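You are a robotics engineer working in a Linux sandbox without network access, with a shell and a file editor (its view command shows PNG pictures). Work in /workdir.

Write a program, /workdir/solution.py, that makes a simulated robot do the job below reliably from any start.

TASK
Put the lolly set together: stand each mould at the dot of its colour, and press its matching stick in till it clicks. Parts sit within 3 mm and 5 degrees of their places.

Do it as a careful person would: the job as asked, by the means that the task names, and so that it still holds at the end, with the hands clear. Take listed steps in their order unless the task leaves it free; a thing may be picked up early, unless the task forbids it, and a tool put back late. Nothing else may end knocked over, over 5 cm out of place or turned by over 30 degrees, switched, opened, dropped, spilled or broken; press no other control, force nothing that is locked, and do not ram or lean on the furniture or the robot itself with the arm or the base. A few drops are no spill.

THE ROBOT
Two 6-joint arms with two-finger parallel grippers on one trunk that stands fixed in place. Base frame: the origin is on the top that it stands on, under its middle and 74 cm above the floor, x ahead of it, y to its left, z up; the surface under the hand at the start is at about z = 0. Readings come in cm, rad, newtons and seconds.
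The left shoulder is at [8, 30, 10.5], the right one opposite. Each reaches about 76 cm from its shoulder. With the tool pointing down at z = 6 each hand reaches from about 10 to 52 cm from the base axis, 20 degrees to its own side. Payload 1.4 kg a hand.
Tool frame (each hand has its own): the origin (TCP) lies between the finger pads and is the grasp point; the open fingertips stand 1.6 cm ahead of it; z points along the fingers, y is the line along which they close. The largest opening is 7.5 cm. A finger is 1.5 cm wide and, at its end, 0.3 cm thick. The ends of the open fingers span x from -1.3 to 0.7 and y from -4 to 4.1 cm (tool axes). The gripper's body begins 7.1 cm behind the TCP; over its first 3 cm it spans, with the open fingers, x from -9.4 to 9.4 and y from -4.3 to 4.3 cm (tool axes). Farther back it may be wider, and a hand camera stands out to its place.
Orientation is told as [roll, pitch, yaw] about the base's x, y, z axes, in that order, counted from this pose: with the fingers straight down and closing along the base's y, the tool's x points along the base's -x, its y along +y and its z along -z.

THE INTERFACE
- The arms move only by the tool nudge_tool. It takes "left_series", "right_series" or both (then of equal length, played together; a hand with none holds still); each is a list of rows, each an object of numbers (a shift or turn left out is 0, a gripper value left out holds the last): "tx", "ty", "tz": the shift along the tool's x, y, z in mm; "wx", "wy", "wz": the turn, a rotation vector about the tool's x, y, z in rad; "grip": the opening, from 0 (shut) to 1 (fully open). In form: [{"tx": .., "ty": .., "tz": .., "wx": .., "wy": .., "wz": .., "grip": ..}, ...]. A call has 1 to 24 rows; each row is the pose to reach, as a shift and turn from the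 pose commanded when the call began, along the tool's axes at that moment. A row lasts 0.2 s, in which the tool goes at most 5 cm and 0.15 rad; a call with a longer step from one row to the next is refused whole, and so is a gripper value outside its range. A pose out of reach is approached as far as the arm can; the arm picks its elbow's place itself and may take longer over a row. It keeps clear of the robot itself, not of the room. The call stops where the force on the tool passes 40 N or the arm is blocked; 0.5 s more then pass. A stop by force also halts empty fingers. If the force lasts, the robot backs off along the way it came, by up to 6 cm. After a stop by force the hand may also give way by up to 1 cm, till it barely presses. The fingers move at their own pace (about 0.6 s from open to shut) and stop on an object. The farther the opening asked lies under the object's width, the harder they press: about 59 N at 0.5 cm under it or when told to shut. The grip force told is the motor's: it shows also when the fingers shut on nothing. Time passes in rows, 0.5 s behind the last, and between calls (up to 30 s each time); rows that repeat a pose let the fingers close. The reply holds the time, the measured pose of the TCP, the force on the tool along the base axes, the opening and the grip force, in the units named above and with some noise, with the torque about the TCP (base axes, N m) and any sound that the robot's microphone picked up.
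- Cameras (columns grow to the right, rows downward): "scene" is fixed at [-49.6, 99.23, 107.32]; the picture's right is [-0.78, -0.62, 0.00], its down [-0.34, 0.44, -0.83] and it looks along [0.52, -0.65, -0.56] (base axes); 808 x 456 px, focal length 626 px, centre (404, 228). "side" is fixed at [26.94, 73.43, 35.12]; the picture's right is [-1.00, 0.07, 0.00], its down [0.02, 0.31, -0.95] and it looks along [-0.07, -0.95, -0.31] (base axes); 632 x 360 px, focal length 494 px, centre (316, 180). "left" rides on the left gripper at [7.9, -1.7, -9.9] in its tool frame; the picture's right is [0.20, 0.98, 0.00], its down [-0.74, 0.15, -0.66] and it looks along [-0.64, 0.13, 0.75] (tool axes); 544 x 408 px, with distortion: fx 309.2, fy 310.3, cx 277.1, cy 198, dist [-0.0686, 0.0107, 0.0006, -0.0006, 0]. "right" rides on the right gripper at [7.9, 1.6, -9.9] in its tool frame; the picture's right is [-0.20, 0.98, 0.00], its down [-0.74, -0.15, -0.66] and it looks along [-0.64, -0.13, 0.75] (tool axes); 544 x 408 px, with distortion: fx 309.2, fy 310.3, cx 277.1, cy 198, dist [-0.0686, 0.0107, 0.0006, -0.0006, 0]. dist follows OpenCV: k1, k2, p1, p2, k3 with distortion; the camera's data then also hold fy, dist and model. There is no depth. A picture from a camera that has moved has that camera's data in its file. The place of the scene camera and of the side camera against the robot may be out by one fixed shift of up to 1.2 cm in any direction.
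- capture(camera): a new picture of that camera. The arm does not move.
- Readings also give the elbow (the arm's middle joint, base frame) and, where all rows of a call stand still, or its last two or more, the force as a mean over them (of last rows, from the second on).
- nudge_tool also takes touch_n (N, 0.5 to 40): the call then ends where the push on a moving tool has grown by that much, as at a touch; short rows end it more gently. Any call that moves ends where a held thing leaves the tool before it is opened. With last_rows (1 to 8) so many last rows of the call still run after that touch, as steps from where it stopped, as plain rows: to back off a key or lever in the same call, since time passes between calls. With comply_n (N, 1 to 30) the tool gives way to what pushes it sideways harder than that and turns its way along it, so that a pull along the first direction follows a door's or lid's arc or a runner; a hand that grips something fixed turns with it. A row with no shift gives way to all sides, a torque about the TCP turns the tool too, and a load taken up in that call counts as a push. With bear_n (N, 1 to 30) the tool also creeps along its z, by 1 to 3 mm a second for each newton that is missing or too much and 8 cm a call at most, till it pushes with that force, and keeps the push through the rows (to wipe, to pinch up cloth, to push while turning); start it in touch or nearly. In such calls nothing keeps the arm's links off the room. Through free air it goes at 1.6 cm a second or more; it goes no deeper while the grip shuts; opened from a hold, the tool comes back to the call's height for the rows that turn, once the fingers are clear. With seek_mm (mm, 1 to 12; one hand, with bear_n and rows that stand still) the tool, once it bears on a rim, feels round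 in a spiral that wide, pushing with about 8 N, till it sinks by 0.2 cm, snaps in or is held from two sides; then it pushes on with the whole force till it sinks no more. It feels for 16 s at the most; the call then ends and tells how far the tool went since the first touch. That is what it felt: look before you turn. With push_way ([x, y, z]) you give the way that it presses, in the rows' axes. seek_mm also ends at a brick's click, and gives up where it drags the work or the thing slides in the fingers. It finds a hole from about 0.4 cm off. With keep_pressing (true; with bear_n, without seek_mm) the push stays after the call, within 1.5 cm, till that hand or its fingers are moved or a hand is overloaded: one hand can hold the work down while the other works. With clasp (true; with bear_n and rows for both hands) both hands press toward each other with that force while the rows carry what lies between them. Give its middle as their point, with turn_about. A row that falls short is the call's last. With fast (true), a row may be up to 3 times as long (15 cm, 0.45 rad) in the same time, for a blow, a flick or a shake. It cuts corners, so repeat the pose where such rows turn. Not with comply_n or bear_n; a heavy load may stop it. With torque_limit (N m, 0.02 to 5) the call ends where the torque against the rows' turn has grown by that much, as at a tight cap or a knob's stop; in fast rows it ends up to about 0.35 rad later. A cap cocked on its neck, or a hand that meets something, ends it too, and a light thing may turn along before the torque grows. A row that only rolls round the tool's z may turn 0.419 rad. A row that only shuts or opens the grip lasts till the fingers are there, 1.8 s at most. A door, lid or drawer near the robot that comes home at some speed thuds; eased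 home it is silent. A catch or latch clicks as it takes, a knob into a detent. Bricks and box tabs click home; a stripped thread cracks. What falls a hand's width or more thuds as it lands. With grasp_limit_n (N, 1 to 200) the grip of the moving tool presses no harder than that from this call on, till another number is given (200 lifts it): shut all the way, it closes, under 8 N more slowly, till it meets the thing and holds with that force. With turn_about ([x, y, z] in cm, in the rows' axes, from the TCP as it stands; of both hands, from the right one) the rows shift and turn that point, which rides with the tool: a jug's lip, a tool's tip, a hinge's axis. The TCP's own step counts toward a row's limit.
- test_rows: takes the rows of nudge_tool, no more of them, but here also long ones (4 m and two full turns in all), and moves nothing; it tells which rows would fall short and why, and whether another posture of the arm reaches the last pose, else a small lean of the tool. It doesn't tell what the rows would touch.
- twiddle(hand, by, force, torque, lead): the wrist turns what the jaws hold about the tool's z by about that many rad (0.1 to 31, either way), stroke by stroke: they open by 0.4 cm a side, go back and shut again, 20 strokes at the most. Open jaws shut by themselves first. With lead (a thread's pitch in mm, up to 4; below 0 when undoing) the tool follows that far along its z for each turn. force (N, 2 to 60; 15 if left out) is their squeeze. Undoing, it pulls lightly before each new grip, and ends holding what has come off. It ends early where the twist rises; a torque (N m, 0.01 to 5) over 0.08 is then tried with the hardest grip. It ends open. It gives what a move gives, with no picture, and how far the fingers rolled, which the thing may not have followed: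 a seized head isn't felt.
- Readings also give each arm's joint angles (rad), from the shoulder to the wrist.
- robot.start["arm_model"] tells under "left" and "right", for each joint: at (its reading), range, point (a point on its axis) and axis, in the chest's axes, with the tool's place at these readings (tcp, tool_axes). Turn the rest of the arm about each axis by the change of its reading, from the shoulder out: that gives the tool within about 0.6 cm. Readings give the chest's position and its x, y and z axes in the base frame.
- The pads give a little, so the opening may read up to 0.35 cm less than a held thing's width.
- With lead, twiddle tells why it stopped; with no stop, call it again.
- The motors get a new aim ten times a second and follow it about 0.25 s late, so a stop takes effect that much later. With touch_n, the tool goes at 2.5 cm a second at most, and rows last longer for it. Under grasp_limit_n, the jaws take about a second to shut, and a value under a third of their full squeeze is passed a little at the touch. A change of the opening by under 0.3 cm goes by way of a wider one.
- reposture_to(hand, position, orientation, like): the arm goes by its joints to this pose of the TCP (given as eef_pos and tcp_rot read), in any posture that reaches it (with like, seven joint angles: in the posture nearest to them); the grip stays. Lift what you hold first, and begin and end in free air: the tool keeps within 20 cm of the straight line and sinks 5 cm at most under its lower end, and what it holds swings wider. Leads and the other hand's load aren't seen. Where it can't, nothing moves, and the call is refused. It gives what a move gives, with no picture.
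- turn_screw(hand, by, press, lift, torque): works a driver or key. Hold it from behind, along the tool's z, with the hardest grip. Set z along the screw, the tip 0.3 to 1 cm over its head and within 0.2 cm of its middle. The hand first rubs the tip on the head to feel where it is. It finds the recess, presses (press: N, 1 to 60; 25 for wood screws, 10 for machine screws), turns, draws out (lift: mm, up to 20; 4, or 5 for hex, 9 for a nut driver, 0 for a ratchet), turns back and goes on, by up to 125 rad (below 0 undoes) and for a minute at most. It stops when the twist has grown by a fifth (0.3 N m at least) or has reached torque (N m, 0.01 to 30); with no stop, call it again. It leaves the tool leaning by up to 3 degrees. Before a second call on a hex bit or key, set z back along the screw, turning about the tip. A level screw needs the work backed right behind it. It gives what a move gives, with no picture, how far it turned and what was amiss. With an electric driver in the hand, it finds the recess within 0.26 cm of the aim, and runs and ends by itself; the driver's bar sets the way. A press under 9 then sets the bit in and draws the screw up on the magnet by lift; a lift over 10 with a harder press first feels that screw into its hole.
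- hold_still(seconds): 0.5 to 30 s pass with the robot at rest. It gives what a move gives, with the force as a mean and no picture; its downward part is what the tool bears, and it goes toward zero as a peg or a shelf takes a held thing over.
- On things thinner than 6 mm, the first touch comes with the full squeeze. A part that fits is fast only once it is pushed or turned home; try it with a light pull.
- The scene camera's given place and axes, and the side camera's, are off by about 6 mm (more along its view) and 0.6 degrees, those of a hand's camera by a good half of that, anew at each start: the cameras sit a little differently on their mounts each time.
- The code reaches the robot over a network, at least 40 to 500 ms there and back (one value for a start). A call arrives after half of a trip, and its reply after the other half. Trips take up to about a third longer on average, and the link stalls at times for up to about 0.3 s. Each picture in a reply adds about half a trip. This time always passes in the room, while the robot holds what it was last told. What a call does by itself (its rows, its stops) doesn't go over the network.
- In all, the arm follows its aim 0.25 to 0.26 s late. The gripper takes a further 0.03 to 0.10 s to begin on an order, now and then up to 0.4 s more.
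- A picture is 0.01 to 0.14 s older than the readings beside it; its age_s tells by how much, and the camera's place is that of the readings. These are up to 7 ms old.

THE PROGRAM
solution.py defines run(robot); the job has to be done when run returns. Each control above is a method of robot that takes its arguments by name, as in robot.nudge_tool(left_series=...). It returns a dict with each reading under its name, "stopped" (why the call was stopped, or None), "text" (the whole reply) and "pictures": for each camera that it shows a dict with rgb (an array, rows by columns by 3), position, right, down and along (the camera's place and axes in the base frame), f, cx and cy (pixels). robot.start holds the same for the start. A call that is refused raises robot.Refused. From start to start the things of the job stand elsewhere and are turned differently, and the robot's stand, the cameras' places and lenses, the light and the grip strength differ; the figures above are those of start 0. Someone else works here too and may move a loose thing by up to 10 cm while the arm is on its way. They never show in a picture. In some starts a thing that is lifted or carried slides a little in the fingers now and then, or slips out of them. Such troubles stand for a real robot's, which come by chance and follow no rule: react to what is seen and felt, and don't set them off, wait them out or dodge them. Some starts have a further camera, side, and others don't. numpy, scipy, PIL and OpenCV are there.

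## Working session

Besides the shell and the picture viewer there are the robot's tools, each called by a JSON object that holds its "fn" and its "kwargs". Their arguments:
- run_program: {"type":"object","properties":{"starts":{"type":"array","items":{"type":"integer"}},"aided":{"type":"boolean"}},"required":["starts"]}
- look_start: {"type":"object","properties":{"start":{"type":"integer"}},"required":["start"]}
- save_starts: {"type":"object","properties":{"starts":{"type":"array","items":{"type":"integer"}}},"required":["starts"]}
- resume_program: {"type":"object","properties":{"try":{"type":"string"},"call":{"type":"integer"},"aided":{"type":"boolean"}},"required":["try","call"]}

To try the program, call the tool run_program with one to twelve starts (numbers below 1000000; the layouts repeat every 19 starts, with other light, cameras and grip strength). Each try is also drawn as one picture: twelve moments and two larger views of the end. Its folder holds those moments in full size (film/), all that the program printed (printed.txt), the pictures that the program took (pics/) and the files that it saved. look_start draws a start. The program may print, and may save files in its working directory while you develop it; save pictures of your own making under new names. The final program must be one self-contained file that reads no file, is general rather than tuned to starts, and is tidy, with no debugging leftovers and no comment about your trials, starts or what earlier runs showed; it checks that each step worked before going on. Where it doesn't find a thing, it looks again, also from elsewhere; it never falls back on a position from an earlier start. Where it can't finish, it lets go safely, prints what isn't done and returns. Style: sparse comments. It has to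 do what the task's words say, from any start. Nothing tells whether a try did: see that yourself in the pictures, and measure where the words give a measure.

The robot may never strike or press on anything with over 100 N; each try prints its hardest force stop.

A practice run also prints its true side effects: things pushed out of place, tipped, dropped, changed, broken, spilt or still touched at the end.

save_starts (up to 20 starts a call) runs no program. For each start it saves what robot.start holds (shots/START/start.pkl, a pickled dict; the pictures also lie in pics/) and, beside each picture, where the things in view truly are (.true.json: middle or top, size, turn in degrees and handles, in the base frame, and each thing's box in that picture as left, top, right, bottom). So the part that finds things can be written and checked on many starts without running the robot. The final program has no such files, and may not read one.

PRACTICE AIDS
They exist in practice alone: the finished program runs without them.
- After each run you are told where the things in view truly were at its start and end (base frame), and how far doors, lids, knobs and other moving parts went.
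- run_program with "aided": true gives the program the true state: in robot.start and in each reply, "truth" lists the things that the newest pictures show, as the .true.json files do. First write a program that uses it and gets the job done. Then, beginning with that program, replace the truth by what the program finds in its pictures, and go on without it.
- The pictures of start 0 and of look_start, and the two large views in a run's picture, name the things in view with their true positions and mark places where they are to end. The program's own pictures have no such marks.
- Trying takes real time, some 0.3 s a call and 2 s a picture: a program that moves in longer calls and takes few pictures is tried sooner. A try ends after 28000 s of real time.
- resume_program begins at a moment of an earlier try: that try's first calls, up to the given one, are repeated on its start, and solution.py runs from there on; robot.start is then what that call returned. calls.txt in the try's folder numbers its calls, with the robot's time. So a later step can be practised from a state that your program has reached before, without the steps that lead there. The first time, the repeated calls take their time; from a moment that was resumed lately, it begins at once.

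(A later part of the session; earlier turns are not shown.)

```bash
cd /workdir; R(){ awk -v a=$2 -v b=$3 '{n=$1; sub("#","",n); n+=0} n>=a && n<=b' runs/026_start$1/trace.txt | cut -c1-${4:-170} | grep -v " n=2 \| stand \|mould"; }; for s in 71 72 73 74 75 66; do echo == $s; grep "TEXT.*reach" runs/026_start$s/trace.txt | cut -c1-200 | head -3; grep -A1 "TEXT.*reach" runs/026_start$s/trace.txt | grep " r n=\| l n=" | head -3 | cut -c1-120; done; R 66 282 312; R 75 330 349
```

```text
== 71
== 72
  #406 TEXT None ["right hand out of reach, approached as far as the arm can: row 13 (row 13: the arm would meet the robot's body; short by 0.2 cm and 0.087 rad)"]
  #406 r n=31 at [ 20.97 -27.56   9.08] off [-2.88 -2.85  0.2 ] [-29.84  26.46  94.34] F [ 0.1 -0.3  1. ] w 3.46 
== 73
  #273 TEXT None ["right hand out of reach, approached as far as the arm can: row 1 (row 1: the arm would meet the robot's body; short by 0.4 cm and 0.0 rad)"]
  #274 TEXT None ["right hand out of reach, approached as far as the arm can: row 1 (row 1: the arm would meet the robot's body; short by 0.9 cm and 0.017 rad)"]
  #276 TEXT None ["right hand out of reach, approached as far as the arm can: row 1 (row 1: the arm would meet the robot's body; short by 1.3 cm and 0.017 rad)"]
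  #273 r n=4 at [ 24.12 -28.45   4.89] off [ 0.11 -0.52  2.6 ] [ 0.62 -1.86 -0.89] F [-0.9 -0.4 -0.3] w 3.56 
  #274 r n=4 at [ 24.17 -28.46   4.87] off [ 0.16 -0.53  2.58] [ 0.62 -2.09 -0.89] F [0.1 0.3 1.2] w 3.56 
  #276 r n=3 at [ 24.17 -28.46   4.86] off [ 0.2  -0.57  2.52] [ 0.94 -2.3  -0.87] F [0.8 0.  1.1] w 3.56 
== 74
  #280 TEXT None ["right hand out of reach, approached as far as the arm can: row 2 (row 2: the arm would meet the robot's body; short by 0.8 cm and 0.0 rad)"]
  #281 TEXT None ["right hand out of reach, approached as far as the arm can: row 1 (row 1: the arm would meet the robot's body; short by 0.9 cm and 0.0 rad)"]
  #283 TEXT None ["right hand out of reach, approached as far as the arm can: row 1 (row 1: the arm would meet the robot's body; short by 1.5 cm and 0.0 rad)"]
  #280 r n=4 at [ 24.15 -22.27   7.83] off [ 0.38 -0.61  2.22] [-0.85 -0.39 -0.83] F [1.6 0.4 1.8] w 3.48 
  #281 r n=4 at [ 24.15 -22.26   7.83] off [ 0.38 -0.6   2.22] [-0.85 -0.39 -0.83] F [0.8 0.7 1. ] w 3.48 
  #283 r n=5 at [ 24.15 -22.26   7.83] off [ 0.61 -1.63  5.57] [-1.03  0.06 -0.91] F [0.6 1.  0.9] w 3.48 
== 75
== 66
  #284 TEXT None ["right hand out of reach, approached as far as the arm can: row 19 (row 19: the arm would meet the robot's body; short by 0.9 cm and 0.14 rad)"]
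  #287 TEXT None ["right hand out of reach, approached as far as the arm can: row 1 (row 1: the arm would meet the robot's body; short by 0.4 cm and 0.017 rad)"]
  #284 r n=24 at [ 22.82 -27.38  11.32] off [-1.21 -2.06  1.73] [ 12.63  11.77 -21.61] F [-0.2 -0.9  0.8] w 3.47 
  #287 r n=31 at [ 20.64 -27.98  14.07] off [-1.88 -3.58  4.98] [-85.76 -14.14 127.02] F [ 0.1  1.5 -0.3] w 3.51 
  #282 r n=11 at [ 20.39 -25.89  17.91] off [-0.04  0.03 -0.09] [-0.49  0.23  0.43] F [-1.1  0.  -0.6] w 7.5 
  #283 find red stick 0.80 mid [ 25.83 -24.59   1.73] zaxis [-0.42 -0.85 -0.31] xhead -30.1 ([26.8, -23.5, 2.2], 24.0)
#283 t=389.8 == grasp ['stick', 'red']
  #283 PLAN 5.7 right at [-2.48  1.11 -0.25] z [ 0.05 -1.   -0.  ] y [-0. -0.  1.] open 3.5
  #284 TEXT None ["right hand out of reach, approached as far as the arm can: row 19 (row 19: the arm would meet the robot's body; short by 0.9 cm and 0.14 rad)"]
  #284 r n=24 at [ 22.82 -27.38  11.32] off [-1.21 -2.06  1.73] [ 12.63  11.77 -21.61] F [-0.2 -0.9  0.8] w 3.47 
#284 PRINT Trying again: the right hand did not arrive
#284 t=403.0 == regroup []
  #285 r n=4 at [ 20.64 -27.87  14.11] off [ 0.12  0.16 -0.42] [-0.07 -0.11  0.41] F [ 1.2 -0.8 -2. ] w 3.47 
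  #286 r n=4 at [ 20.63 -27.88  14.12] off [ 0.11  0.15 -0.41] [-0.22 -0.19  0.53] F [ 0.3 -1.  -1.8] w 7.49 
#286 t=406.1 == grasp ['stick', 'red']
  #286 PLAN 5.7 right at [-2.89  1.04 -0.25] z [ 0.3  -0.95 -0.  ] y [ 0.  0. -1.] open 3.5
  #287 TEXT None ["right hand out of reach, approached as far as the arm can: row 1 (row 1: the arm would meet the robot's body; short by 0.4 cm and 0.017 rad)"]
  #287 r n=31 at [ 20.64 -27.98  14.07] off [-1.88 -3.58  4.98] [-85.76 -14.14 127.02] F [ 0.1  1.5 -0.3] w 3.51 
#287 PRINT Trying again: the right hand did not arrive
#287 t=407.7 == regroup []
#287 t=407.7 == grasp ['stick', 'red']
  #287 PLAN 5.9 right at [-2.89  1.04 -0.25] z [ 0.3  -0.95 -0.  ] y [-0. -0.  1.] open 3.5
  #288 r n=7 at [ 23.47 -25.13  10.19] off [-0.07  0.02  0.42] [ 0.59 -0.26 -0.48] F [-0.4 -0.8  1.4] w 3.51 
  #289 find red stick 0.81 mid [ 26.12 -24.85   1.62] zaxis [-0.41 -0.87 -0.25] xhead -28.5 ([26.8, -23.5, 2.2], 24.0)
  #289 PLAN 5.9 right at [-2.89  1.03 -0.25] z [ 0.31 -0.95 -0.  ] y [-0. -0.  1.] open 3.5
  #290 r n=4 at [ 23.42 -23.53   6.17] off [ 0.04 -0.01  0.51] [ 0.46 -0.06 -0.09] F [ 1.  -0.5  0.8] w 3.51 
  #292 find red stick 0.76 mid [ 26.17 -25.02   1.55] zaxis [-0.42 -0.87 -0.27] xhead -29.5 ([26.8, -23.5, 2.2], 24.0)
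  #293 r n=4 at [ 24.   -22.66   2.65] off [0.18 0.19 0.55] [ 0.43  0.07 -0.1 ] F [0.2 0.3 1.2] w 3.51 
  #295 find red stick 0.79 mid [ 26.29 -25.11   1.62] zaxis [-0.41 -0.86 -0.29] xhead -29.9 ([26.8, -23.5, 2.2], 24.0)
  #296 r n=5 at [ 23.83 -22.8    2.09] off [0.19 0.25 0.54] [ 0.64 -0.42  0.02] F [ 0.3 -0.5  0.8] w 0.94 
  #297 r n=5 at [ 22.54 -21.98   3.02] off [ 0.   -0.12  0.13] [0.17 0.23 0.06] F [ 0.1 -1.2 -0.6] w 0.94 
  #298 r n=3 at [ 22.52 -21.96   3.99] off [-0.01 -0.22  0.03] [0.14 0.61 0.19] F [ 1.8  0.2 -1.1] w 0.94 
  #299 r n=4 at [ 22.42 -21.8    5.98] off [-0.13 -0.16 -0.08] [-0.17  0.26 -0.18] F [ 0.8 -1.  -1.1] w 0.94 
#300 PRINT Trying again: a part has slipped out of the right hand
#300 t=424.3 == regroup []
  #301 TEXT stopped in row 2 (right hand): the held thing left the tool; the commanded pose is now the measured one ['stopped in row 2 (right hand): the held thing left t
#301 t=425.3 == search ['stick', 'red']
  #303 r n=31 at [ 17.42 -21.31  17.51] off [ 0.03 -0.18 -0.49] [-0.34  0.09  0.43] F [-0.6 -0.1 -1.2] w 0.0 
#304 t=432.9 == study ['right', 'stick', 'red']
  #305 r n=21 at [ 17.89 -26.84  18.  ] off [0.01 0.19 0.  ] [ 0.42 -0.24 -0.09] F [ 0.   0.7 -0.5] w 0.0 
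#306 t=438.5 == study ['right', 'stick', 'red']
  #307 r n=9 at [ 13.3  -20.02  17.64] off [-0.21 -0.38 -0.36] [-0.56  0.02  0.2 ] F [ 0.  -1.1 -1.2] w 0.0 
  #309 r n=15 at [ 27.03 -28.06  17.84] off [-0.16  0.03 -0.16] [-0.    0.15  0.3 ] F [-1.4  0.5 -1.1] w 0.0 
  #311 r n=9 at [ 27.12 -16.6   17.73] off [-0.37 -0.15 -0.27] [0.03 0.46 0.17] F [-1.4 -0.8 -1.7] w 0.0 
#312 t=448.9 == park ['right']
#332 t=539.4 == let_go ['right']
  #333 r n=4 at [18.8  -0.21  3.12] off [ 0.3  -0.    0.24] [ 0.19 -0.49 -0.16] F [0.8 0.2 0.1] w 7.48 
  #334 r n=5 at [18.9  -0.37  7.09] off [ 0.1  -0.16 -0.53] [-0.67  0.24 -0.15] F [ 0.6  0.2 -1.2] w 7.48 
#334 t=543.4 == grasp ['stick', 'red']
  #334 PLAN 0.2 left at [ 0.   0.5 -3.4] z [-0.   -0.97  0.26] y [ 1.  0. -0.] open 3.8
#334 t=543.4 == park ['right']
  #336 r n=28 at [ 22.38 -33.88  18.1 ] off [0.38 0.12 0.1 ] [ 0.17 -0.25  0.76] F [1.2 0.2 0.7] w 7.48 
  #337 l n=21 at [14.51  3.39  9.87] off [ 0.03 -0.1   0.17] [-0.14  0.28 -0.19] F [-0.1  0.9 -0.1] w 3.8 
  #338 find red stick 0.77 mid [14.46 -1.44  2.17] zaxis [ 0.1  -0.99 -0.13] xhead 6.0 ([15.4, 2.2, 1.7], -82.0)
  #338 PLAN 2.4 left at [0.   0.86 2.48] z [-0.   -0.92  0.39] y [ 1. -0. -0.] open 4.9
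  #339 l n=5 at [14.29 -2.29  9.58] off [-0.2   0.08  0.02] [-0.25 -0.52 -0.62] F [-0.3  1.9 -0.7] w 4.93 
  #340 find red stick 0.78 mid [14.75 -1.38  1.81] zaxis [ 0.1  -0.98 -0.15] xhead 6.0 ([15.4, 2.2, 1.7], -82.0)
  #340 PLAN 0.0 left at [ 0.    0.49 -3.48] z [-0.   -0.92  0.4 ] y [1. 0. 0.] open 3.8
  #341 l n=5 at [14.48  2.42  9.96] off [ 0.04 -0.35  0.02] [ 0.01 -0.21 -0.01] F [-0.3 -2.3  0.8] w 3.81 
  #342 find red stick 0.79 mid [14.71 -1.34  2.14] zaxis [ 0.11 -0.98 -0.14] xhead 6.3 ([15.4, 2.2, 1.7], -82.0)
  #342 PLAN 0.0 left at [-0.    0.5  -3.47] z [-0.   -0.92  0.39] y [1. 0. 0.] open 3.8
  #343 l n=4 at [14.25  2.72  6.98] off [-0.04 -0.08  0.26] [-0.42  0.03 -0.17] F [ 0.6 -0.5  0.9] w 3.81 
  #345 find red stick 0.78 mid [14.55 -1.18  2.12] zaxis [ 0.11 -0.99 -0.13] xhead 6.2 ([15.4, 2.2, 1.7], -82.0)
#345 PRINT Trying again: the left hand cannot reach [14.  3.  3.]
#345 t=566.5 == regroup []
  #346 l n=4 at [13.95  3.89 10.25] off [-0.17  0.07 -0.39] [0.72 0.3  0.06] F [-0.5  0.2 -1.5] w 3.81 
#346 t=568.8 == grasp ['stick', 'red']
  #346 PLAN 0.5 left at [ 0.    0.5  -4.47] z [-0.   -0.92  0.39] y [1. 0. 0.] open 3.8
#346 PRINT Trying again: the left hand cannot reach [14.  4. 10.]
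#346 t=568.8 == regroup []
  #347 l n=4 at [13.74  4.91 13.77] off [-0.15  0.03 -0.35] [0.56 0.17 0.03] F [-0.5  0.5 -2.2] w 3.81 
  #348 l n=4 at [13.64  5.08 17.06] off [-0.1   0.17 -0.21] [-0.11 -0.01 -0.17] F [ 0.   2.3 -0.8] w 3.81 
  #349 l n=4 at [13.67  5.08 17.07] off [-0.07  0.17 -0.2 ] [-0.11 -0.01 -0.17] F [-1.3  1.5 -0.9] w 7.5 
#349 t=574.5 == grasp ['stick', 'red']
  #349 PLAN 0.6 left at [ 0.    0.5  -4.47] z [-0.   -0.99  0.13] y [1. 0. 0.] open 3.8
#349 PRINT Trying again: the left hand cannot reach [14.  4. 10.]
#349 t=574.5 == regroup []
#349 t=574.5 == grasp ['stick', 'red']
  #349 PLAN 0.6 left at [ 0.    0.5  -4.47] z [-0.   -0.79  0.61] y [1. 0. 0.] open 3.8
#349 PRINT Trying again: the left hand cannot reach [14.  4. 10.]
#349 t=574.5 == regroup []
#349 t=574.5 == grasp ['stick', 'red']
  #349 PLAN 0.9 left at [ 0.    0.5  -4.47] z [-0.   -0.99  0.13] y [1. 0. 0.] open 3.8
#349 PRINT Trying again: the left hand cannot reach [14.  4. 10.]
#349 t=574.5 == regroup []
#349 t=574.5 == grasp ['stick', 'red']
  #349 PLAN 0.9 left at [ 0.    0.5  -4.47] z [-0.   -0.79  0.61] y [1. 0. 0.] open 3.8
#349 PRINT Trying again: the left hand cannot reach [14.  4. 10.]
#349 t=574.5 == regroup []
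#349 t=574.5 == grasp ['stick', 'red']
  #349 PLAN 1.0 left at [ 0.    0.5  -4.47] z [-0.   -0.99 -0.13] y [1. 0. 0.] open 3.8
#349 PRINT Trying again: the left hand cannot reach [14.  4. 10.]
#349 t=574.5 == regroup []
#349 t=574.5 == fit ['stick', 'yellow']
#349 t=574.5 == grasp ['stick', 'yellow']
  #349 PLAN 0.0 right at [0.  0.  2.9] z [ 0.26  0.   -0.97] y [0. 1. 0.] open 3.8
```

```bash
cd /workdir/src; wc -l *.py; cat build.sh; cat z_dev.py; cat ed.py
```

```text
  199 a_geo.py
  387 b_vis.py
  222 c_arm.py
  684 d_job.py
    9 ed.py
  166 z_dev.py
 1667 total
#!/bin/sh
cd /workdir/src
cat a_geo.py b_vis.py c_arm.py d_job.py > ../solution.py
[ "$1" = final ] || cat z_dev.py >> ../solution.py
python -c "import sys; sys.path.insert(0,'/workdir'); import solution"


# ======== dev hooks
import os, traceback, time
np.set_printoptions(precision=2, suppress=True, linewidth=200)
_moves = []; _f = None; _n = [0]; _truth = {}
def tr(*a):
    _f.write(' '.join(str(x) for x in a) + '\n'); _f.flush()
def pv(T): return f'{T[:3,3]} {np.degrees(rotvec(T))}'
DROPS = {}
PRESET = []; LAST = {}; SABOTAGE = [2]; PATIENCE = 1200
_job = []; _rng = []
def _inject(robot, name, k):
    if name != 'nudge_tool': return
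    (key, rows), = k.items(); arm = getattr(_job[0], key.split('_')[0])
    if not arm.load or 'grip' in rows[0] or all(a.load for a in _job[0].arms): return
    kind = arm.load[0]
    if not DROPS.get(kind): return
    if not _rng: _rng.append(np.random.default_rng(int(abs(sum(robot.start['left_eef_pos']) * 1000 + robot.start['pictures']['left']['rgb'][::7, ::7].sum()))))
    for i in range(len(rows)):
        if _rng[0].random() < (1 / 110 if kind == 'mould' else 1 / 110):
            DROPS[kind] -= 1
            rows = rows[:min(i + 1, 16)]; last = rows[-1]
            r = robot.nudge_tool(**{key: rows + [dict(last, grip=min(1, (arm.width + 1.2) / 7.5))] * 4})
            r = robot.nudge_tool(**{key: [dict(tx=0, grip=0)] * 4})
            _print(f'#{_n[0]} INJECT', arm.load[:2], arm.side, np.round(r[arm.side + '_eef_pos'])); tr(f'#{_n[0]} INJECT', arm.load[:2], arm.side, r[arm.side + '_eef_pos'])
            r['stopped'] = 'injected'; return r
class Spy:
    def __init__(s, r): s.r = r; s.start = r.start; s.Refused = r.Refused
    def __getattr__(s, name):
        def call(**k):
            r = _inject(s.r, name, k) or getattr(s.r, name)(**k); _n[0] += 1
            for t in r.get('truth', []) or []: _truth[t['name']] = t
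            if name != 'capture':
                ex = [l for l in r['text'].split('\n') if l and not l.startswith(('left_', 'right_', 'time', 'chest')) and 'joints allow' not in l]
                if ex or r['stopped']: tr(f'  #{_n[0]} TEXT', r['stopped'], ex)
            return r
        return call
def wrap(owner, name, after):
    old = getattr(owner, name) if not isinstance(owner, dict) else owner[name]
    def new(*a, **k):
        r = old(*a, **k); after(r, *a, **k); return r
    if isinstance(owner, dict): owner[name] = new
    else: setattr(owner, name, new)
def announce(owner, name):
    old = getattr(owner, name)
    def new(s, *a, **k):
        tr(f'#{_n[0]} t={s.left.readings["time"]} == {name}', [x.side if isinstance(x, Arm) else x for x in a if isinstance(x, (str, Arm))]); return old(s, *a, **k)
    setattr(owner, name, new)
def _played(r, s, aims, grip=None, **k):
    R = s.read(); A = aims[-1]; _moves.append((s.side, A, R, s.readings[s.side + '_joint angles'], s.readings[s.side + '_wrist_force'], s.readings[s.side + '_torque'], len(aims), _n[0]))
    tr(f'  #{_n[0]} {s.side[0]} n={len(aims)} at {R[:3,3]} off {R[:3,3]-A[:3,3]} {np.degrees(rotvec(R[:3,:3]@A[:3,:3].T))} F {np.array(s.readings[s.side+"_wrist_force"])} w {s.width}', k or '')
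wrap(Arm, 'play', _played)
wrap(Job, '__init__', lambda r, s, robot: _job.append(s))
_views = []
def _looked(v, s): v.n = _n[0]; v.side = s.side; v.gains = s.gains; v.hid0 = np.packbits(v.hidden); v.marks = []; _flush(); _views.append(v)
wrap(Arm, 'look', _looked)
def _flush(keep=3):
    while len(_views) > keep:
        v = _views.pop(0); S = 2
        a = cv2.resize(np.clip(v.image[..., ::-1], 0, 255).astype(np.uint8), None, fx=S, fy=S, interpolation=cv2.INTER_CUBIC)
        for uv, col in v.marks:
            for u in (uv + .5) * S - .5:
                if abs(u).max() < 5000: cv2.circle(a, (int(round(u[0])), int(round(u[1]))), 1, col, -1)
        os.makedirs('ov', exist_ok=True); cv2.imwrite(f'ov/{v.n:03d}.jpg', a, [1, 88])
def mark(v, P, col):
    if hasattr(v, 'marks'): v.marks.append((v.project(P), col))
def mark_part(v, kind, T, col=(255, 255, 0)): mark(v, apply(T, v.outline(SHAPES[kind], T)[0]), col)
_last = {}
wrap(globals(), 'fit_part', lambda r, v, kind, *a, **k: _last.update(part=r, view=v, kind=kind))
wrap(globals(), 'best_of', lambda r, *a: _last.update(best=r))
def _preset(r, s):
    for key in PRESET: s.parts.pop(key, None); s.fitted.add(key)
    for key, p in LAST.items(): s.parts.pop(key, None); s.last_seen[key] = np.array(p, float)
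wrap(Job, 'survey', _preset)
_vlog = []; _depth = [0]
def vlog(name):
    old = globals()[name]
    def new(v, *a, **k):
        _depth[0] += 1; T = v.T.copy()
        try: r = old(v, *a, **k)
        finally: _depth[0] -= 1
        if not _depth[0] and hasattr(v, 'n'):
            import zlib
            pk = lambda x: ('mask', zlib.compress(np.packbits(x).tobytes())) if isinstance(x, np.ndarray) and x.dtype == bool and x.ndim == 2 else x
            _vlog.append((name, v.n, v.side, v.gains, T, pk(v.hidden), [pk(x) for x in a], k, r, dict(_truth)))
        return r
    globals()[name] = new
for _name in (): vlog(_name)
wrap(globals(), 'fit_stand', lambda r, *a, **k: _last.setdefault('stands', []).append(round(float(r[1]), 2)))
def _found(r, v, kind, colour, *a, **k):
    if r[0] is None: return tr(f'  #{_n[0]} find {colour} {kind}: none')
    mark_part(v, kind, r[0]); T = r[0]; t = _truth.get(f'{colour} lolly {kind}')
    tr(f'  #{_n[0]} find {colour} {kind} {r[1]:.2f} mid {middle(kind,T)} zaxis {T[:3,2]} xhead {heading(T[:3,0]):.1f}', (t['centre'], t['yaw']) if t else '')
wrap(globals(), 'find_part', _found)
wrap(globals(), 'track_part', _found)
def _stand(r, s, arm, v):
    t = _truth.get('lolly stand')
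    if r:
        mark(v, apply(s.stand, np.vstack([PLATE[0]] + [HOLE[0] + [0, y, 0] for y in SLOT_YS])), (255, 0, 255))
        tr(f'  #{_n[0]} stand {_last.pop("stands", None)} {s.stand[:3,3]} {heading(s.stand[:3,0]):.1f} bend {np.degrees(rotvec(arm.bend))}', (t['centre'], t['yaw'] + 90) if t else '')
    else: tr(f'  #{_n[0]} stand NOT SEEN', _last.pop('stands', None))
wrap(Job, 'see_stand', _stand)
def _load(T, s, arm, v, *a, **k):
    mark_part(v, arm.load[0], T); tr(f'  #{_n[0]} load {_last["best"][1]:.2f} px {(v.cover(placed(T, SHAPES[arm.load[0]])) & ~v.hidden).sum()} tool in part {inv(arm.load[2])[:3,3]} lean {np.degrees(np.arccos(abs(arm.load[2][2,2]))):.1f}')
wrap(Job, 'see_load', _load)
wrap(Job, 'measure', lambda r, s, *a, **k: tr(f'  #{_n[0]} MEASURE {pv(r)} tip {apply(r, [0, 0, -LENGTH[s.right.load[0]]])}'))
wrap(Arm, 'calibrate', lambda r, s, p: s.calibrated or tr('NOT CALIBRATED', s.side))
wrap(Job, 'plan_grip', lambda g, s, kind, colour, T: tr(f'  #{_n[0]} PLAN {g.cost:.1f} {g.arm.side} at {g.tool[:3,3]} z {g.tool[:3,2]} y {g.tool[:3,1]} open {g.opening:.1f}'))
def _seated(r, s, kind, colour, *a):
    T, share = _last['part']; v = _last['view']; mark_part(v, kind, T)
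    def cov(T):
        top = v.cover([apply(T, SHAPES['stick'][1])]) & ~v.hidden; return overlap(top & v.masks[colour], top)
    seat = s.seat(colour); T2, share2 = fit_part(v, 'stick', colour, seat, [0.04, 0.1, 0.5, 2, 2, 3], v.hidden, seat[2, 3] - 0.65)
    tr(f'  #{_n[0]} SEATED {r is not None} {kind} {share:.2f} {pv(inv(s.seat(colour)) @ T)} as stick {share2:.2f} {cov(T2):.2f}')
wrap(Job, 'see_seated', _seated)
def _solved(r, sights, kind, colour):
    for v, _, _ in sights: mark_part(v, kind, r[0], (255, 255, 255))
    tr('  SOLVE', [v.n for v, _, _ in sights]); _found(r, sights[-1][0], kind, colour)
wrap(globals(), 'solve_part', _solved)
for _name in ('survey', 'grasp', 'hand_over', 'stand_mould', 'press_stick', 'let_go', 'fit', 'search', 'study', 'regroup', 'lay_down', 'find_stand', 'park', 'make_room'): announce(Job, _name)
_ps = Job.press_stick; _sab = set()
def _sabotage(s):
    arm = s.right; kind, colour, held = arm.load
    if not SABOTAGE[0] or colour in _sab: return _ps(s)
    SABOTAGE[0] -= 1; _sab.add(colour)
    rng = np.random.default_rng(int(abs(arm.pose[0, 3]) * 1e4))
    s.see_load(arm, s.view_slot(colour))
    for _ in range(40):
        y, sg, gap = rng.uniform(-9, 9), rng.choice([-1, 1]), rng.uniform(1.6, 2.4)
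        T = s.stand @ pose(rz(rng.uniform(-8, 8)) @ rx(sg * 30), [-4.5 - gap, y, 0.3]) @ shift(z=5.75)
        G = s.either_way(arm, T, inv(held)) @ inv(held)
        if arm.reaches(G) and arm.reaches(shift(z=6) @ G): break
    else: return _ps(s)
    out = -s.stand[:3, 0] * 1.5
    s.travel(arm, shift(*out) @ shift(z=6) @ G); arm.reach_to(shift(*out) @ G); arm.reach_to(G)
    arm.open(7.0); arm.dropped_at = arm.pose[:3, 3]
    arm.move(shift(*out) @ shift(z=6) @ G)
    _cap[0] = True
    raise Setback(f'SABOTAGE {colour} y {y:.1f} gap {gap:.1f}')
Job.press_stick = _sabotage
_cap = [False]; _grips = grips
def grips(kind, T):
    return [g for g in _grips(kind, T) if not _cap[0] or abs(g[0][2, 1]) > 0.7]
wrap(Job, 'lay_down', lambda *a: _cap.__setitem__(0, False))
_print = print
def print(*a):
    if a[0] == 'Stopped:': tr(traceback.format_exc())
    tr(f'#{_n[0]} PRINT', *a); _print(f'#{_n[0]}', *a)
_run = run
def run(robot):
    global _f
    _f = open('trace.txt', 'w'); t0 = time.process_time()
    for t in robot.start.get('truth', []): _truth[t['name']] = t
    if len(robot.start['pictures']) < 2:
        import pickle
        r = robot.hold_still(seconds=0.5)
        pics = {c: robot.capture(camera=c)['pictures'][c] for c in ('left', 'right')}
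        old = pickle.load(open('/workdir/runs/017_start63/moves.pkl', 'rb'))[1]
        robot.start.update({**old, **r, 'pictures': pics})
    try: _run(Spy(robot))
    except Exception:
        tr(traceback.format_exc()); print(traceback.format_exc().split('\n')[-2])
    import pickle; pickle.dump((_moves, {k: v for k, v in robot.start.items() if k != 'pictures'}), open('moves.pkl', 'wb'))
    pickle.dump(_vlog, open('vlog.pkl', 'wb'))
    _flush(0); print('calls', _n[0], 'cpu', round(time.process_time() - t0))
def sub(f, *pairs):
    s=open(f).read()
    for a,b in zip(pairs[::2],pairs[1::2]):
        assert s.count(a)==1, (s.count(a), a)
        s=s.replace(a,b)
    open(f,'w').write(s)
def between(f, start, end, new):
    s=open(f).read(); i=s.index(start); j=s.index(end,i+1) if end else len(s)
    open(f,'w').write(s[:i]+new+s[j:])
```

```bash
cd /workdir/src; cat a_geo.py; cat c_arm.py
```

```text
"""Puts the lolly set together. Lengths are in cm, poses are 4x4 matrices.

The left hand picks up a lying mould and hands it to the right, which stands it in its
slot. The right hand then presses in the sticks. All fine moves are steered by fitting
the parts' outlines to the hand cameras' pictures.
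"""
from collections import namedtuple
from contextlib import suppress
from itertools import permutations, product

import cv2
import numpy as np
from numpy.linalg import LinAlgError, inv, norm
from scipy.spatial.transform import Rotation


# ---------------------------------------------------------------- geometry

UP = np.array([0.0, 0.0, 1.0])
DOWN = np.diag([-1.0, 1.0, -1.0])


def rot(vector):
    return cv2.Rodrigues(np.asarray(vector, float))[0]


def rotvec(R):
    return Rotation.from_matrix(R[:3, :3]).as_rotvec()


def rx(degrees):
    return rot([np.radians(degrees), 0, 0])


def ry(degrees):
    return rot([0, np.radians(degrees), 0])


def rz(degrees):
    return rot([0, 0, np.radians(degrees)])


def pose(R=None, p=(0, 0, 0)):
    T = np.eye(4)
    if R is not None:
        T[:3, :3] = R
    T[:3, 3] = p
    return T


def shift(x=0.0, y=0.0, z=0.0):
    return pose(None, (x, y, z))


def tool(p, yaw=0.0, lean=0.0):
    return pose(rz(yaw) @ ry(-lean) @ DOWN, p)


def apply(T, points):
    return np.asarray(points, float) @ T[:3, :3].T + T[:3, 3]


def placed(T, solids):
    return [apply(T, P) for P in solids]


def turned(T, R, pivot):
    return pose(R, pivot - R @ pivot) @ T


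def between(A, B, t):
    R = A[:3, :3] @ rot(t * rotvec(A[:3, :3].T @ B[:3, :3]))
    return pose(R, (1 - t) * A[:3, 3] + t * B[:3, 3])


def apart(A, B):
    """Distance and angle (degrees) between two poses."""
    return norm(A[:3, 3] - B[:3, 3]), np.degrees(norm(rotvec(A[:3, :3].T @ B[:3, :3])))


def heading(v):
    return np.degrees(np.arctan2(v[1], v[0]))


def tilt(v):
    return np.degrees(np.arccos(np.clip(v[2], -1, 1)))


def onto(a, b):
    """The least rotation that takes direction a to b."""
    axis = np.cross(a, b)
    return rot(axis / (norm(axis) + 1e-12) * np.arctan2(norm(axis), a @ b))


def ring(w, d, z, r=0.0):
    corners = ((1, 1), (-1, 1), (-1, -1), (1, -1))
    arc = np.radians([0, 30, 60, 90] if r else [0])
    return np.array([[sx * (w / 2 - r) + r * np.cos(a), sy * (d / 2 - r) + r * np.sin(a), z]
                     for k, (sx, sy) in enumerate(corners) for a in arc + k * np.pi / 2])


def block(w, d, z0, z1, r=0.0):
    return np.vstack([ring(w, d, z0, r), ring(w, d, z1, r)])


def filled(solids):
    """Points spread over and through convex solids."""
    return np.vstack([(P[:, None] * t + P * (1 - t)).reshape(-1, 3) for P in solids for t in (0.25, 0.5)])


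def loop(corners, gap):
    """Points along a closed polygon, with its direction at each."""
    points, ways = [], []
    for a, e in zip(corners, np.roll(corners, -1, 0) - corners):
        n = max(1, round(norm(e) / gap))
        points += [a + e * (i + 0.5) / n for i in range(n)]
        ways += [e] * n
    return np.array(points), np.array(ways)


# ---------------------------------------------------------------- the set and the hand

# Hue ranges with their least saturation, in pictures balanced on the table's wood.
COLOURS = {'red': [(-25, 17, 0.32), (-25, 10, 0.25)], 'yellow': [(38.5, 68, 0.38), (33, 40, 0.88)],
           'green': [(80, 168, 0.34), (70, 140, 0.2)], 'blue': [(202, 250, 0.42), (215, 270, 0.2)]}
WOOD = np.array([1.0, 0.734, 0.43])

# A part's frame: x across its width, z up as assembled, origin where cap and mouth meet.
HALF_TURN = pose(rz(180))
SHAPES = {
    'mould': [np.vstack([ring(4.8, 2.6, 0, 0.47), ring(4.16, 2.28, -8.8, 0.5)])],
    'stick': [block(5.2, 3.0, 0, 0.2, 0.18),
              np.vstack([block(2.32, 1.17, 0.2, 4.2, 0.36), ring(2.2, 1.06, 4.4, 0.3),
                         ring(1.98, 0.82, 4.5, 0.18), ring(1.62, 0.46, 4.55)]),
              block(4.2, 2.0, -0.7, 0, 0.3),
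              block(1.2, 0.25, -5.75, -0.7)]}
LENGTH = {'mould': 8.8, 'stick': 5.75}
END_FOR_END = pose(rx(180), [0, 0, -LENGTH['mould']])
RESTS = {'mould': pose(rx(90), [0, 0, 1.8]), 'stick': shift(z=7.55)}
ATTITUDES = ([rz(yaw) @ rx(tip) for tip in (0, 180) for yaw in range(0, 180, 15)] +
             [rz(yaw) @ rx(tip) @ rz(roll) for tip in (25, 45, 60, 75, 90, 105, 120, 135)
              for yaw in range(0, 360, 15) for roll in (0, 45, 90, 135)])
INNER_RIM = loop(ring(4.37, 2.17, 0, 0.25), 0.1)
RAIL = block(6.4, 3.0, -7.55, -0.75)  # the holder under a stick

# The stand's frame: y along the row of slots, dots towards -x, origin on the table.
PLATE_Z, SEAT_Z, PITCH, DOT_X, DOT_R = 6.3, 9.65, 5.2, -3.48, 0.69
SLOT_YS = PITCH * (np.arange(4) - 1.5)
PLATE = loop(ring(9.0, 23.4, PLATE_Z)[::-1], 0.35)
HOLE = loop(ring(4.74, 2.62, PLATE_Z), 0.25)
DOT = loop(np.array([rz(-a) @ [DOT_R + 0.01, 0, PLATE_Z] for a in range(0, 360, 18)]), 1.0)

# Sections of a finger: z, front x, back x, inner y, outer y (tool axes, from the pad).
FINGER = [(1.6, 0.64, -0.44, 0.02, 0.29), (0.23, 0.67, -1.65, 0.01, 0.51),
          (-1.17, 0.68, -2.92, 0.09, 0.76), (-3.31, 0.69, -4.83, 0.22, 1.63),
          (-5.38, 0.66, -7.5, 0.34, 2.53), (-6.26, 0.67, -9.0, 0.27, 2.52)]
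MOUNTS = {'left': pose(rot(np.radians([-34.33, -27.98, 74.70])), [7.92, -1.58, -9.95]),
          'right': pose(rot(np.radians([-29.50, -36.28, 96.80])), [7.88, 1.68, -9.92])}


def finger_solids(width):
    solids = []
    for side in (1, -1):
        cuts = [np.array([[x, side * (width / 2 + y), z] for x, y in
                          ((front, inner), (front, outer), (back, inner + 0.25), (back, inner))])
                for z, front, back, inner, outer in FINGER]
        solids += [np.vstack(pair) for pair in zip(cuts, cuts[1:])]
    return solids


def hand_solids(width):
    palm = block(6.0, max(width + 5.4, 9.0), -8.0, -6.0) + [-2.25, 0, 0]
    return finger_solids(width) + [palm]


def hand_points(width):
    body = [[x, y, -7.1] for x in np.linspace(-9.4, 9.4, 20) for y in np.linspace(-4.3, 4.3, 10)]
    return np.vstack([filled(finger_solids(width)), body])


class Relief:
    """The height of solids over the table, widened by a margin."""
    CORNER, CELL, CELLS = np.array([-20, -90]), 0.2, np.array([500, 900])

    def __init__(self, solids, margin, floor):
        heights = np.full(self.CELLS[::-1], floor, np.float32)
        for P in sorted(solids, key=lambda P: P[:, 2].max()):
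            cv2.fillConvexPoly(heights, cv2.convexHull(self.cells(P)), max(P[:, 2].max(), floor))
        size = 2 * round(margin / self.CELL) + 1
        self.heights = cv2.dilate(heights, cv2.getStructuringElement(cv2.MORPH_ELLIPSE, (size, size)))

    def cells(self, P):
        return np.clip(np.round((P[:, :2] - self.CORNER) / self.CELL), 0, self.CELLS - 1).astype(np.int32)

    def clearance(self, P):
        u, v = self.cells(P).T
        return (P[:, 2] - self.heights[v, u]).min()


# ---------------------------------------------------------------- arms

class Setback(Exception):
    """A step did not come off."""


class OutOfReach(Setback):
    pass


class NotFound(Setback):
    pass


class NoRoom(Setback):
    pass


class Chain:
    """An arm's kinematics, to tell which poses it reaches."""
    JOINTS = [0, 1, 3, 4, 5, 6]

    def __init__(self, model, chest):
        self.at = np.array(model['at'])[self.JOINTS]
        self.limits = np.array(model['range'])[self.JOINTS]
        self.points = np.array(model['point'])[self.JOINTS] + chest
        axes = np.array(model['axis'], float)[self.JOINTS]
        self.axes = axes / norm(axes, axis=1)[:, None]
        self.tool = pose(Rotation.from_matrix(np.array(model['tool_axes']).T).as_matrix(), model['tcp'] + chest)

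    def forward(self, q):
        T, points, axes = np.eye(4), [], []
        for angle, point, axis in zip(q - self.at, self.points, self.axes):
            points.append(apply(T, point))
            axes.append(T[:3, :3] @ axis)
            T = T @ turned(np.eye(4), rot(axis * angle), point)
        T = T @ self.tool
        return T, np.hstack([np.cross(axes, T[:3, 3] - points), axes]).T

    def solve(self, T, margin=0.04):
        q, weight = np.append(self.at[:5], 0), np.array([1, 1, 1, 20, 20, 20])
        q[0] += np.radians(heading(T[:3, 3] - self.points[0]) - heading(self.tool[:3, 3] - self.points[0]))
        for _ in range(40):
            F, J = self.forward(q)
            miss = np.append(T[:3, 3] - F[:3, 3], rotvec(T[:3, :3] @ F[:3, :3].T)) * weight
            if norm(miss) < 0.02:
                return q
            J = J * weight[:, None]
            d = np.linalg.solve(J.T @ J + 0.5 * np.eye(6), J.T @ miss)
            last = q
            q = np.clip(q + d * min(1, 0.5 / abs(d).max()), self.limits[:, 0] + margin, self.limits[:, 1] - margin)
            if abs(q - last).max() < 1e-4:
                break
        return None


class Arm:
    def __init__(self, robot, side, readings):
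        self.robot, self.side, self.readings = robot, side, readings
        self.chain = Chain(readings['arm_model'][side], np.array(readings['chest position'], float))
        self.base = self.chain.points[0] * [1, 1, 0]
        self.mount, self.calibrated = MOUNTS[side], False
        self.gains = colour_balance(readings['pictures'][side])
        self.bend = np.eye(4)  # the hand's true attitude against the one read
        self.aim = self.read()
        self.load, self.held_width = None, 0.0  # the load is (kind, colour, its pose in the tool)
        self.clicked, self.dropped_at = False, None

    def read(self):
        R = Rotation.from_euler('xyz', self.readings[self.side + '_tcp_rot']).as_matrix()
        return pose(R @ DOWN, self.readings[self.side + '_eef_pos'])

    @property
    def pose(self):
        return self.read() @ self.bend

    @property
    def width(self):
        return self.readings[self.side + '_gripper_width']

    @property
    def joints(self):
        return np.array(self.readings[self.side + '_joint angles'])[Chain.JOINTS]

    def points(self):
        """Points on the hand and its load, in the tool's frame."""
        load = [filled(placed(self.load[2], SHAPES[self.load[0]]))] if self.load else []
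        return np.vstack([hand_points(self.width)] + load)

    def calibrate(self, picture):
        if not self.calibrated and self.width > 7:
            mount, share = fit_mount(View(picture, self.gains), self.side, self.width)
            if share > 0.5:
                self.mount, self.calibrated = mount, True

    def look(self):
        picture = self.robot.capture(camera=self.side)['pictures'][self.side]
        self.calibrate(picture)
        view = View(picture, self.gains)
        view.T = self.pose @ self.mount
        view.hidden = view.hiding(placed(self.pose, hand_solids(self.width)), 2)
        return view

    def level(self, view, T):
        """Corrects the hand's attitude by T, a pose seen to be tilted but known to be level."""
        before = self.pose
        fix = turned(np.eye(4), onto(T[:3, 2], UP), before[:3, 3])
        self.bend = inv(self.read()) @ fix @ before
        view.T = fix @ view.T
        return fix @ T

    def reaches(self, T):
        """Whether the joints allow a pose that keeps hand and camera off the robot itself."""
        own, trunk, other = (norm(T[:2, 3] - self.base[:2] * side) for side in (1, 0, [1, -1]))
        camera = (T @ self.mount)[:3, 3] - self.base
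        free = own > 10 and trunk > 14.5 and other > 22 and (camera[2] > 18 or norm(camera[:2]) > 7.5)
        return free and self.chain.solve(T @ inv(self.bend)) is not None

    def twist(self, T):
        """From 0 with the camera towards the arm's base to 2 with it turned away."""
        out = T[:3, 3] - self.base
        return 1 + T[:3, 0] @ out / norm(out)

    def leaning(self, T, pivot=None, most=60):
        """T, leant outwards about the pivot as little as the wrist's range allows."""
        out = (T[:3, 3] - self.base) * [1, 1, 0]
        axis = np.cross(out / norm(out), UP)
        for lean in np.radians([a for a in (*range(12), *range(12, 61, 3)) if a <= most]):
            L = turned(T, rot(axis * lean), T[:3, 3] if pivot is None else pivot)
            if self.reaches(L):
                return L
        raise OutOfReach(f'the {self.side} hand cannot reach {np.round(T[:3, 3])}')

    def route(self, goal):
        """Poses on the way to the goal by the joints, which keeps the wrist in its range."""
        start, end = self.joints, self.chain.solve(goal @ inv(self.bend))
        if end is None:
            raise OutOfReach(f'the {self.side} hand cannot reach {np.round(goal[:3, 3])}')
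        distance, angle = apart(self.pose, goal)
        steps = np.linspace(0, 1, int(max(distance / 3, angle / 14, abs(end - start).max() / 0.4)) + 2)
        return [self.chain.forward(start + t * (end - start))[0] @ self.bend for t in steps]

    def play(self, aims, grip=None):
        """Sends commanded poses as rows; false if the arm fell short."""
        for first in range(0, len(aims), 24):
            rows = []
            for T in aims[first:first + 24]:
                D = inv(self.aim) @ T
                values = np.append(10 * D[:3, 3], rotvec(D)).tolist()
                rows.append(dict(zip(('tx', 'ty', 'tz', 'wx', 'wy', 'wz'), values)))
                if grip is not None:
                    rows[-1]['grip'] = float(np.clip(grip / 7.5, 0, 1))
            reply = self.robot.nudge_tool(**{self.side + '_series': rows})
            self.readings.update(reply)
            short = reply['stopped'] or 'out of reach' in reply['text']
            self.aim = self.read() if short else T
            self.clicked |= 'snap' in reply['text'] or 'click' in reply['text']
            if self.load and (self.width < self.held_width / 2 - 0.2 or 'left the tool' in reply['text']):
                self.load, self.dropped_at = None, self.pose[:3, 3]
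                raise Setback(f'a part has slipped out of the {self.side} hand')
            if reply['stopped']:
                raise Setback(f'the {self.side} arm was stopped: {reply["stopped"]}')
            if short:
                return False
        return True

    def line(self, start, end, step):
        distance, angle = apart(start, end)
        n = int(max(1, np.ceil(distance / step), np.ceil(angle / 7)))
        return [between(start, end, (i + 1) / n) for i in range(n)]

    def move(self, *goals, step=3.0, grip=None):
        aims = [self.aim]
        for goal in goals:
            aims += self.line(aims[-1], goal @ inv(self.bend), step)
        self.play(aims[1:] + aims[-1:], grip)
        distance, angle = apart(self.pose, goals[-1])
        if distance > 3 or angle > 10:
            raise Setback(f'the {self.side} hand did not arrive')

    def ahead_of(self, target, firm):
        """The target, led by as much as the command now leads the arm, within a limit."""
        now, most = self.read(), firm * np.array([0.5, 0.5, 0.9])
        lead = np.clip(self.aim[:3, 3] - now[:3, 3], -most, most)
        twist = np.clip(rotvec(self.aim[:3, :3] @ now[:3, :3].T), -0.03 * firm, 0.03 * firm)
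        return pose(rot(twist) @ target[:3, :3], target[:3, 3] + lead)

    def tare(self):
        """At rest in free air, a lead beyond the joints' friction is sag and counts no more."""
        self.aim = self.ahead_of(self.read(), 0.85)

    def nudge(self, goal, firm=1.0):
        """Moves by what is missing to the goal, which takes up the arm's sag and lag."""
        aim = self.ahead_of(goal @ inv(self.bend), firm)
        return self.play(self.line(self.aim, aim, 1.0) + [aim])

    def reach_to(self, goal):
        if apart(self.pose, goal)[0] > 1:
            self.move(goal, step=1.5)
        for _ in range(3):
            distance, angle = apart(self.pose, goal)
            if distance < 0.15 and angle < 1 or not self.nudge(goal):
                break
        return apart(self.pose, goal)[0]

    def open(self, width):
        self.load = None
        self.play([self.aim] * 4, width)

    def take(self, kind, colour, T, girth):
        """Shuts the fingers on a part at T, which squares it between the pads."""
        grip, opening = inv(self.pose) @ T, self.width
        across = max(grip[:3, :3].T, key=lambda axis: abs(axis[1]))
        grip = pose(onto(across, np.array([0, np.sign(across[1]), 0]))) @ grip
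        grip[1, 3] = 0
        self.play([self.aim] * 5, 0)
        if not girth - 0.9 < self.width < girth + 0.4:
            self.open(opening)
            raise Setback(f'the {self.side} hand missed the {colour} {kind}')
        self.load, self.held_width = (kind, colour, grip), self.width
```

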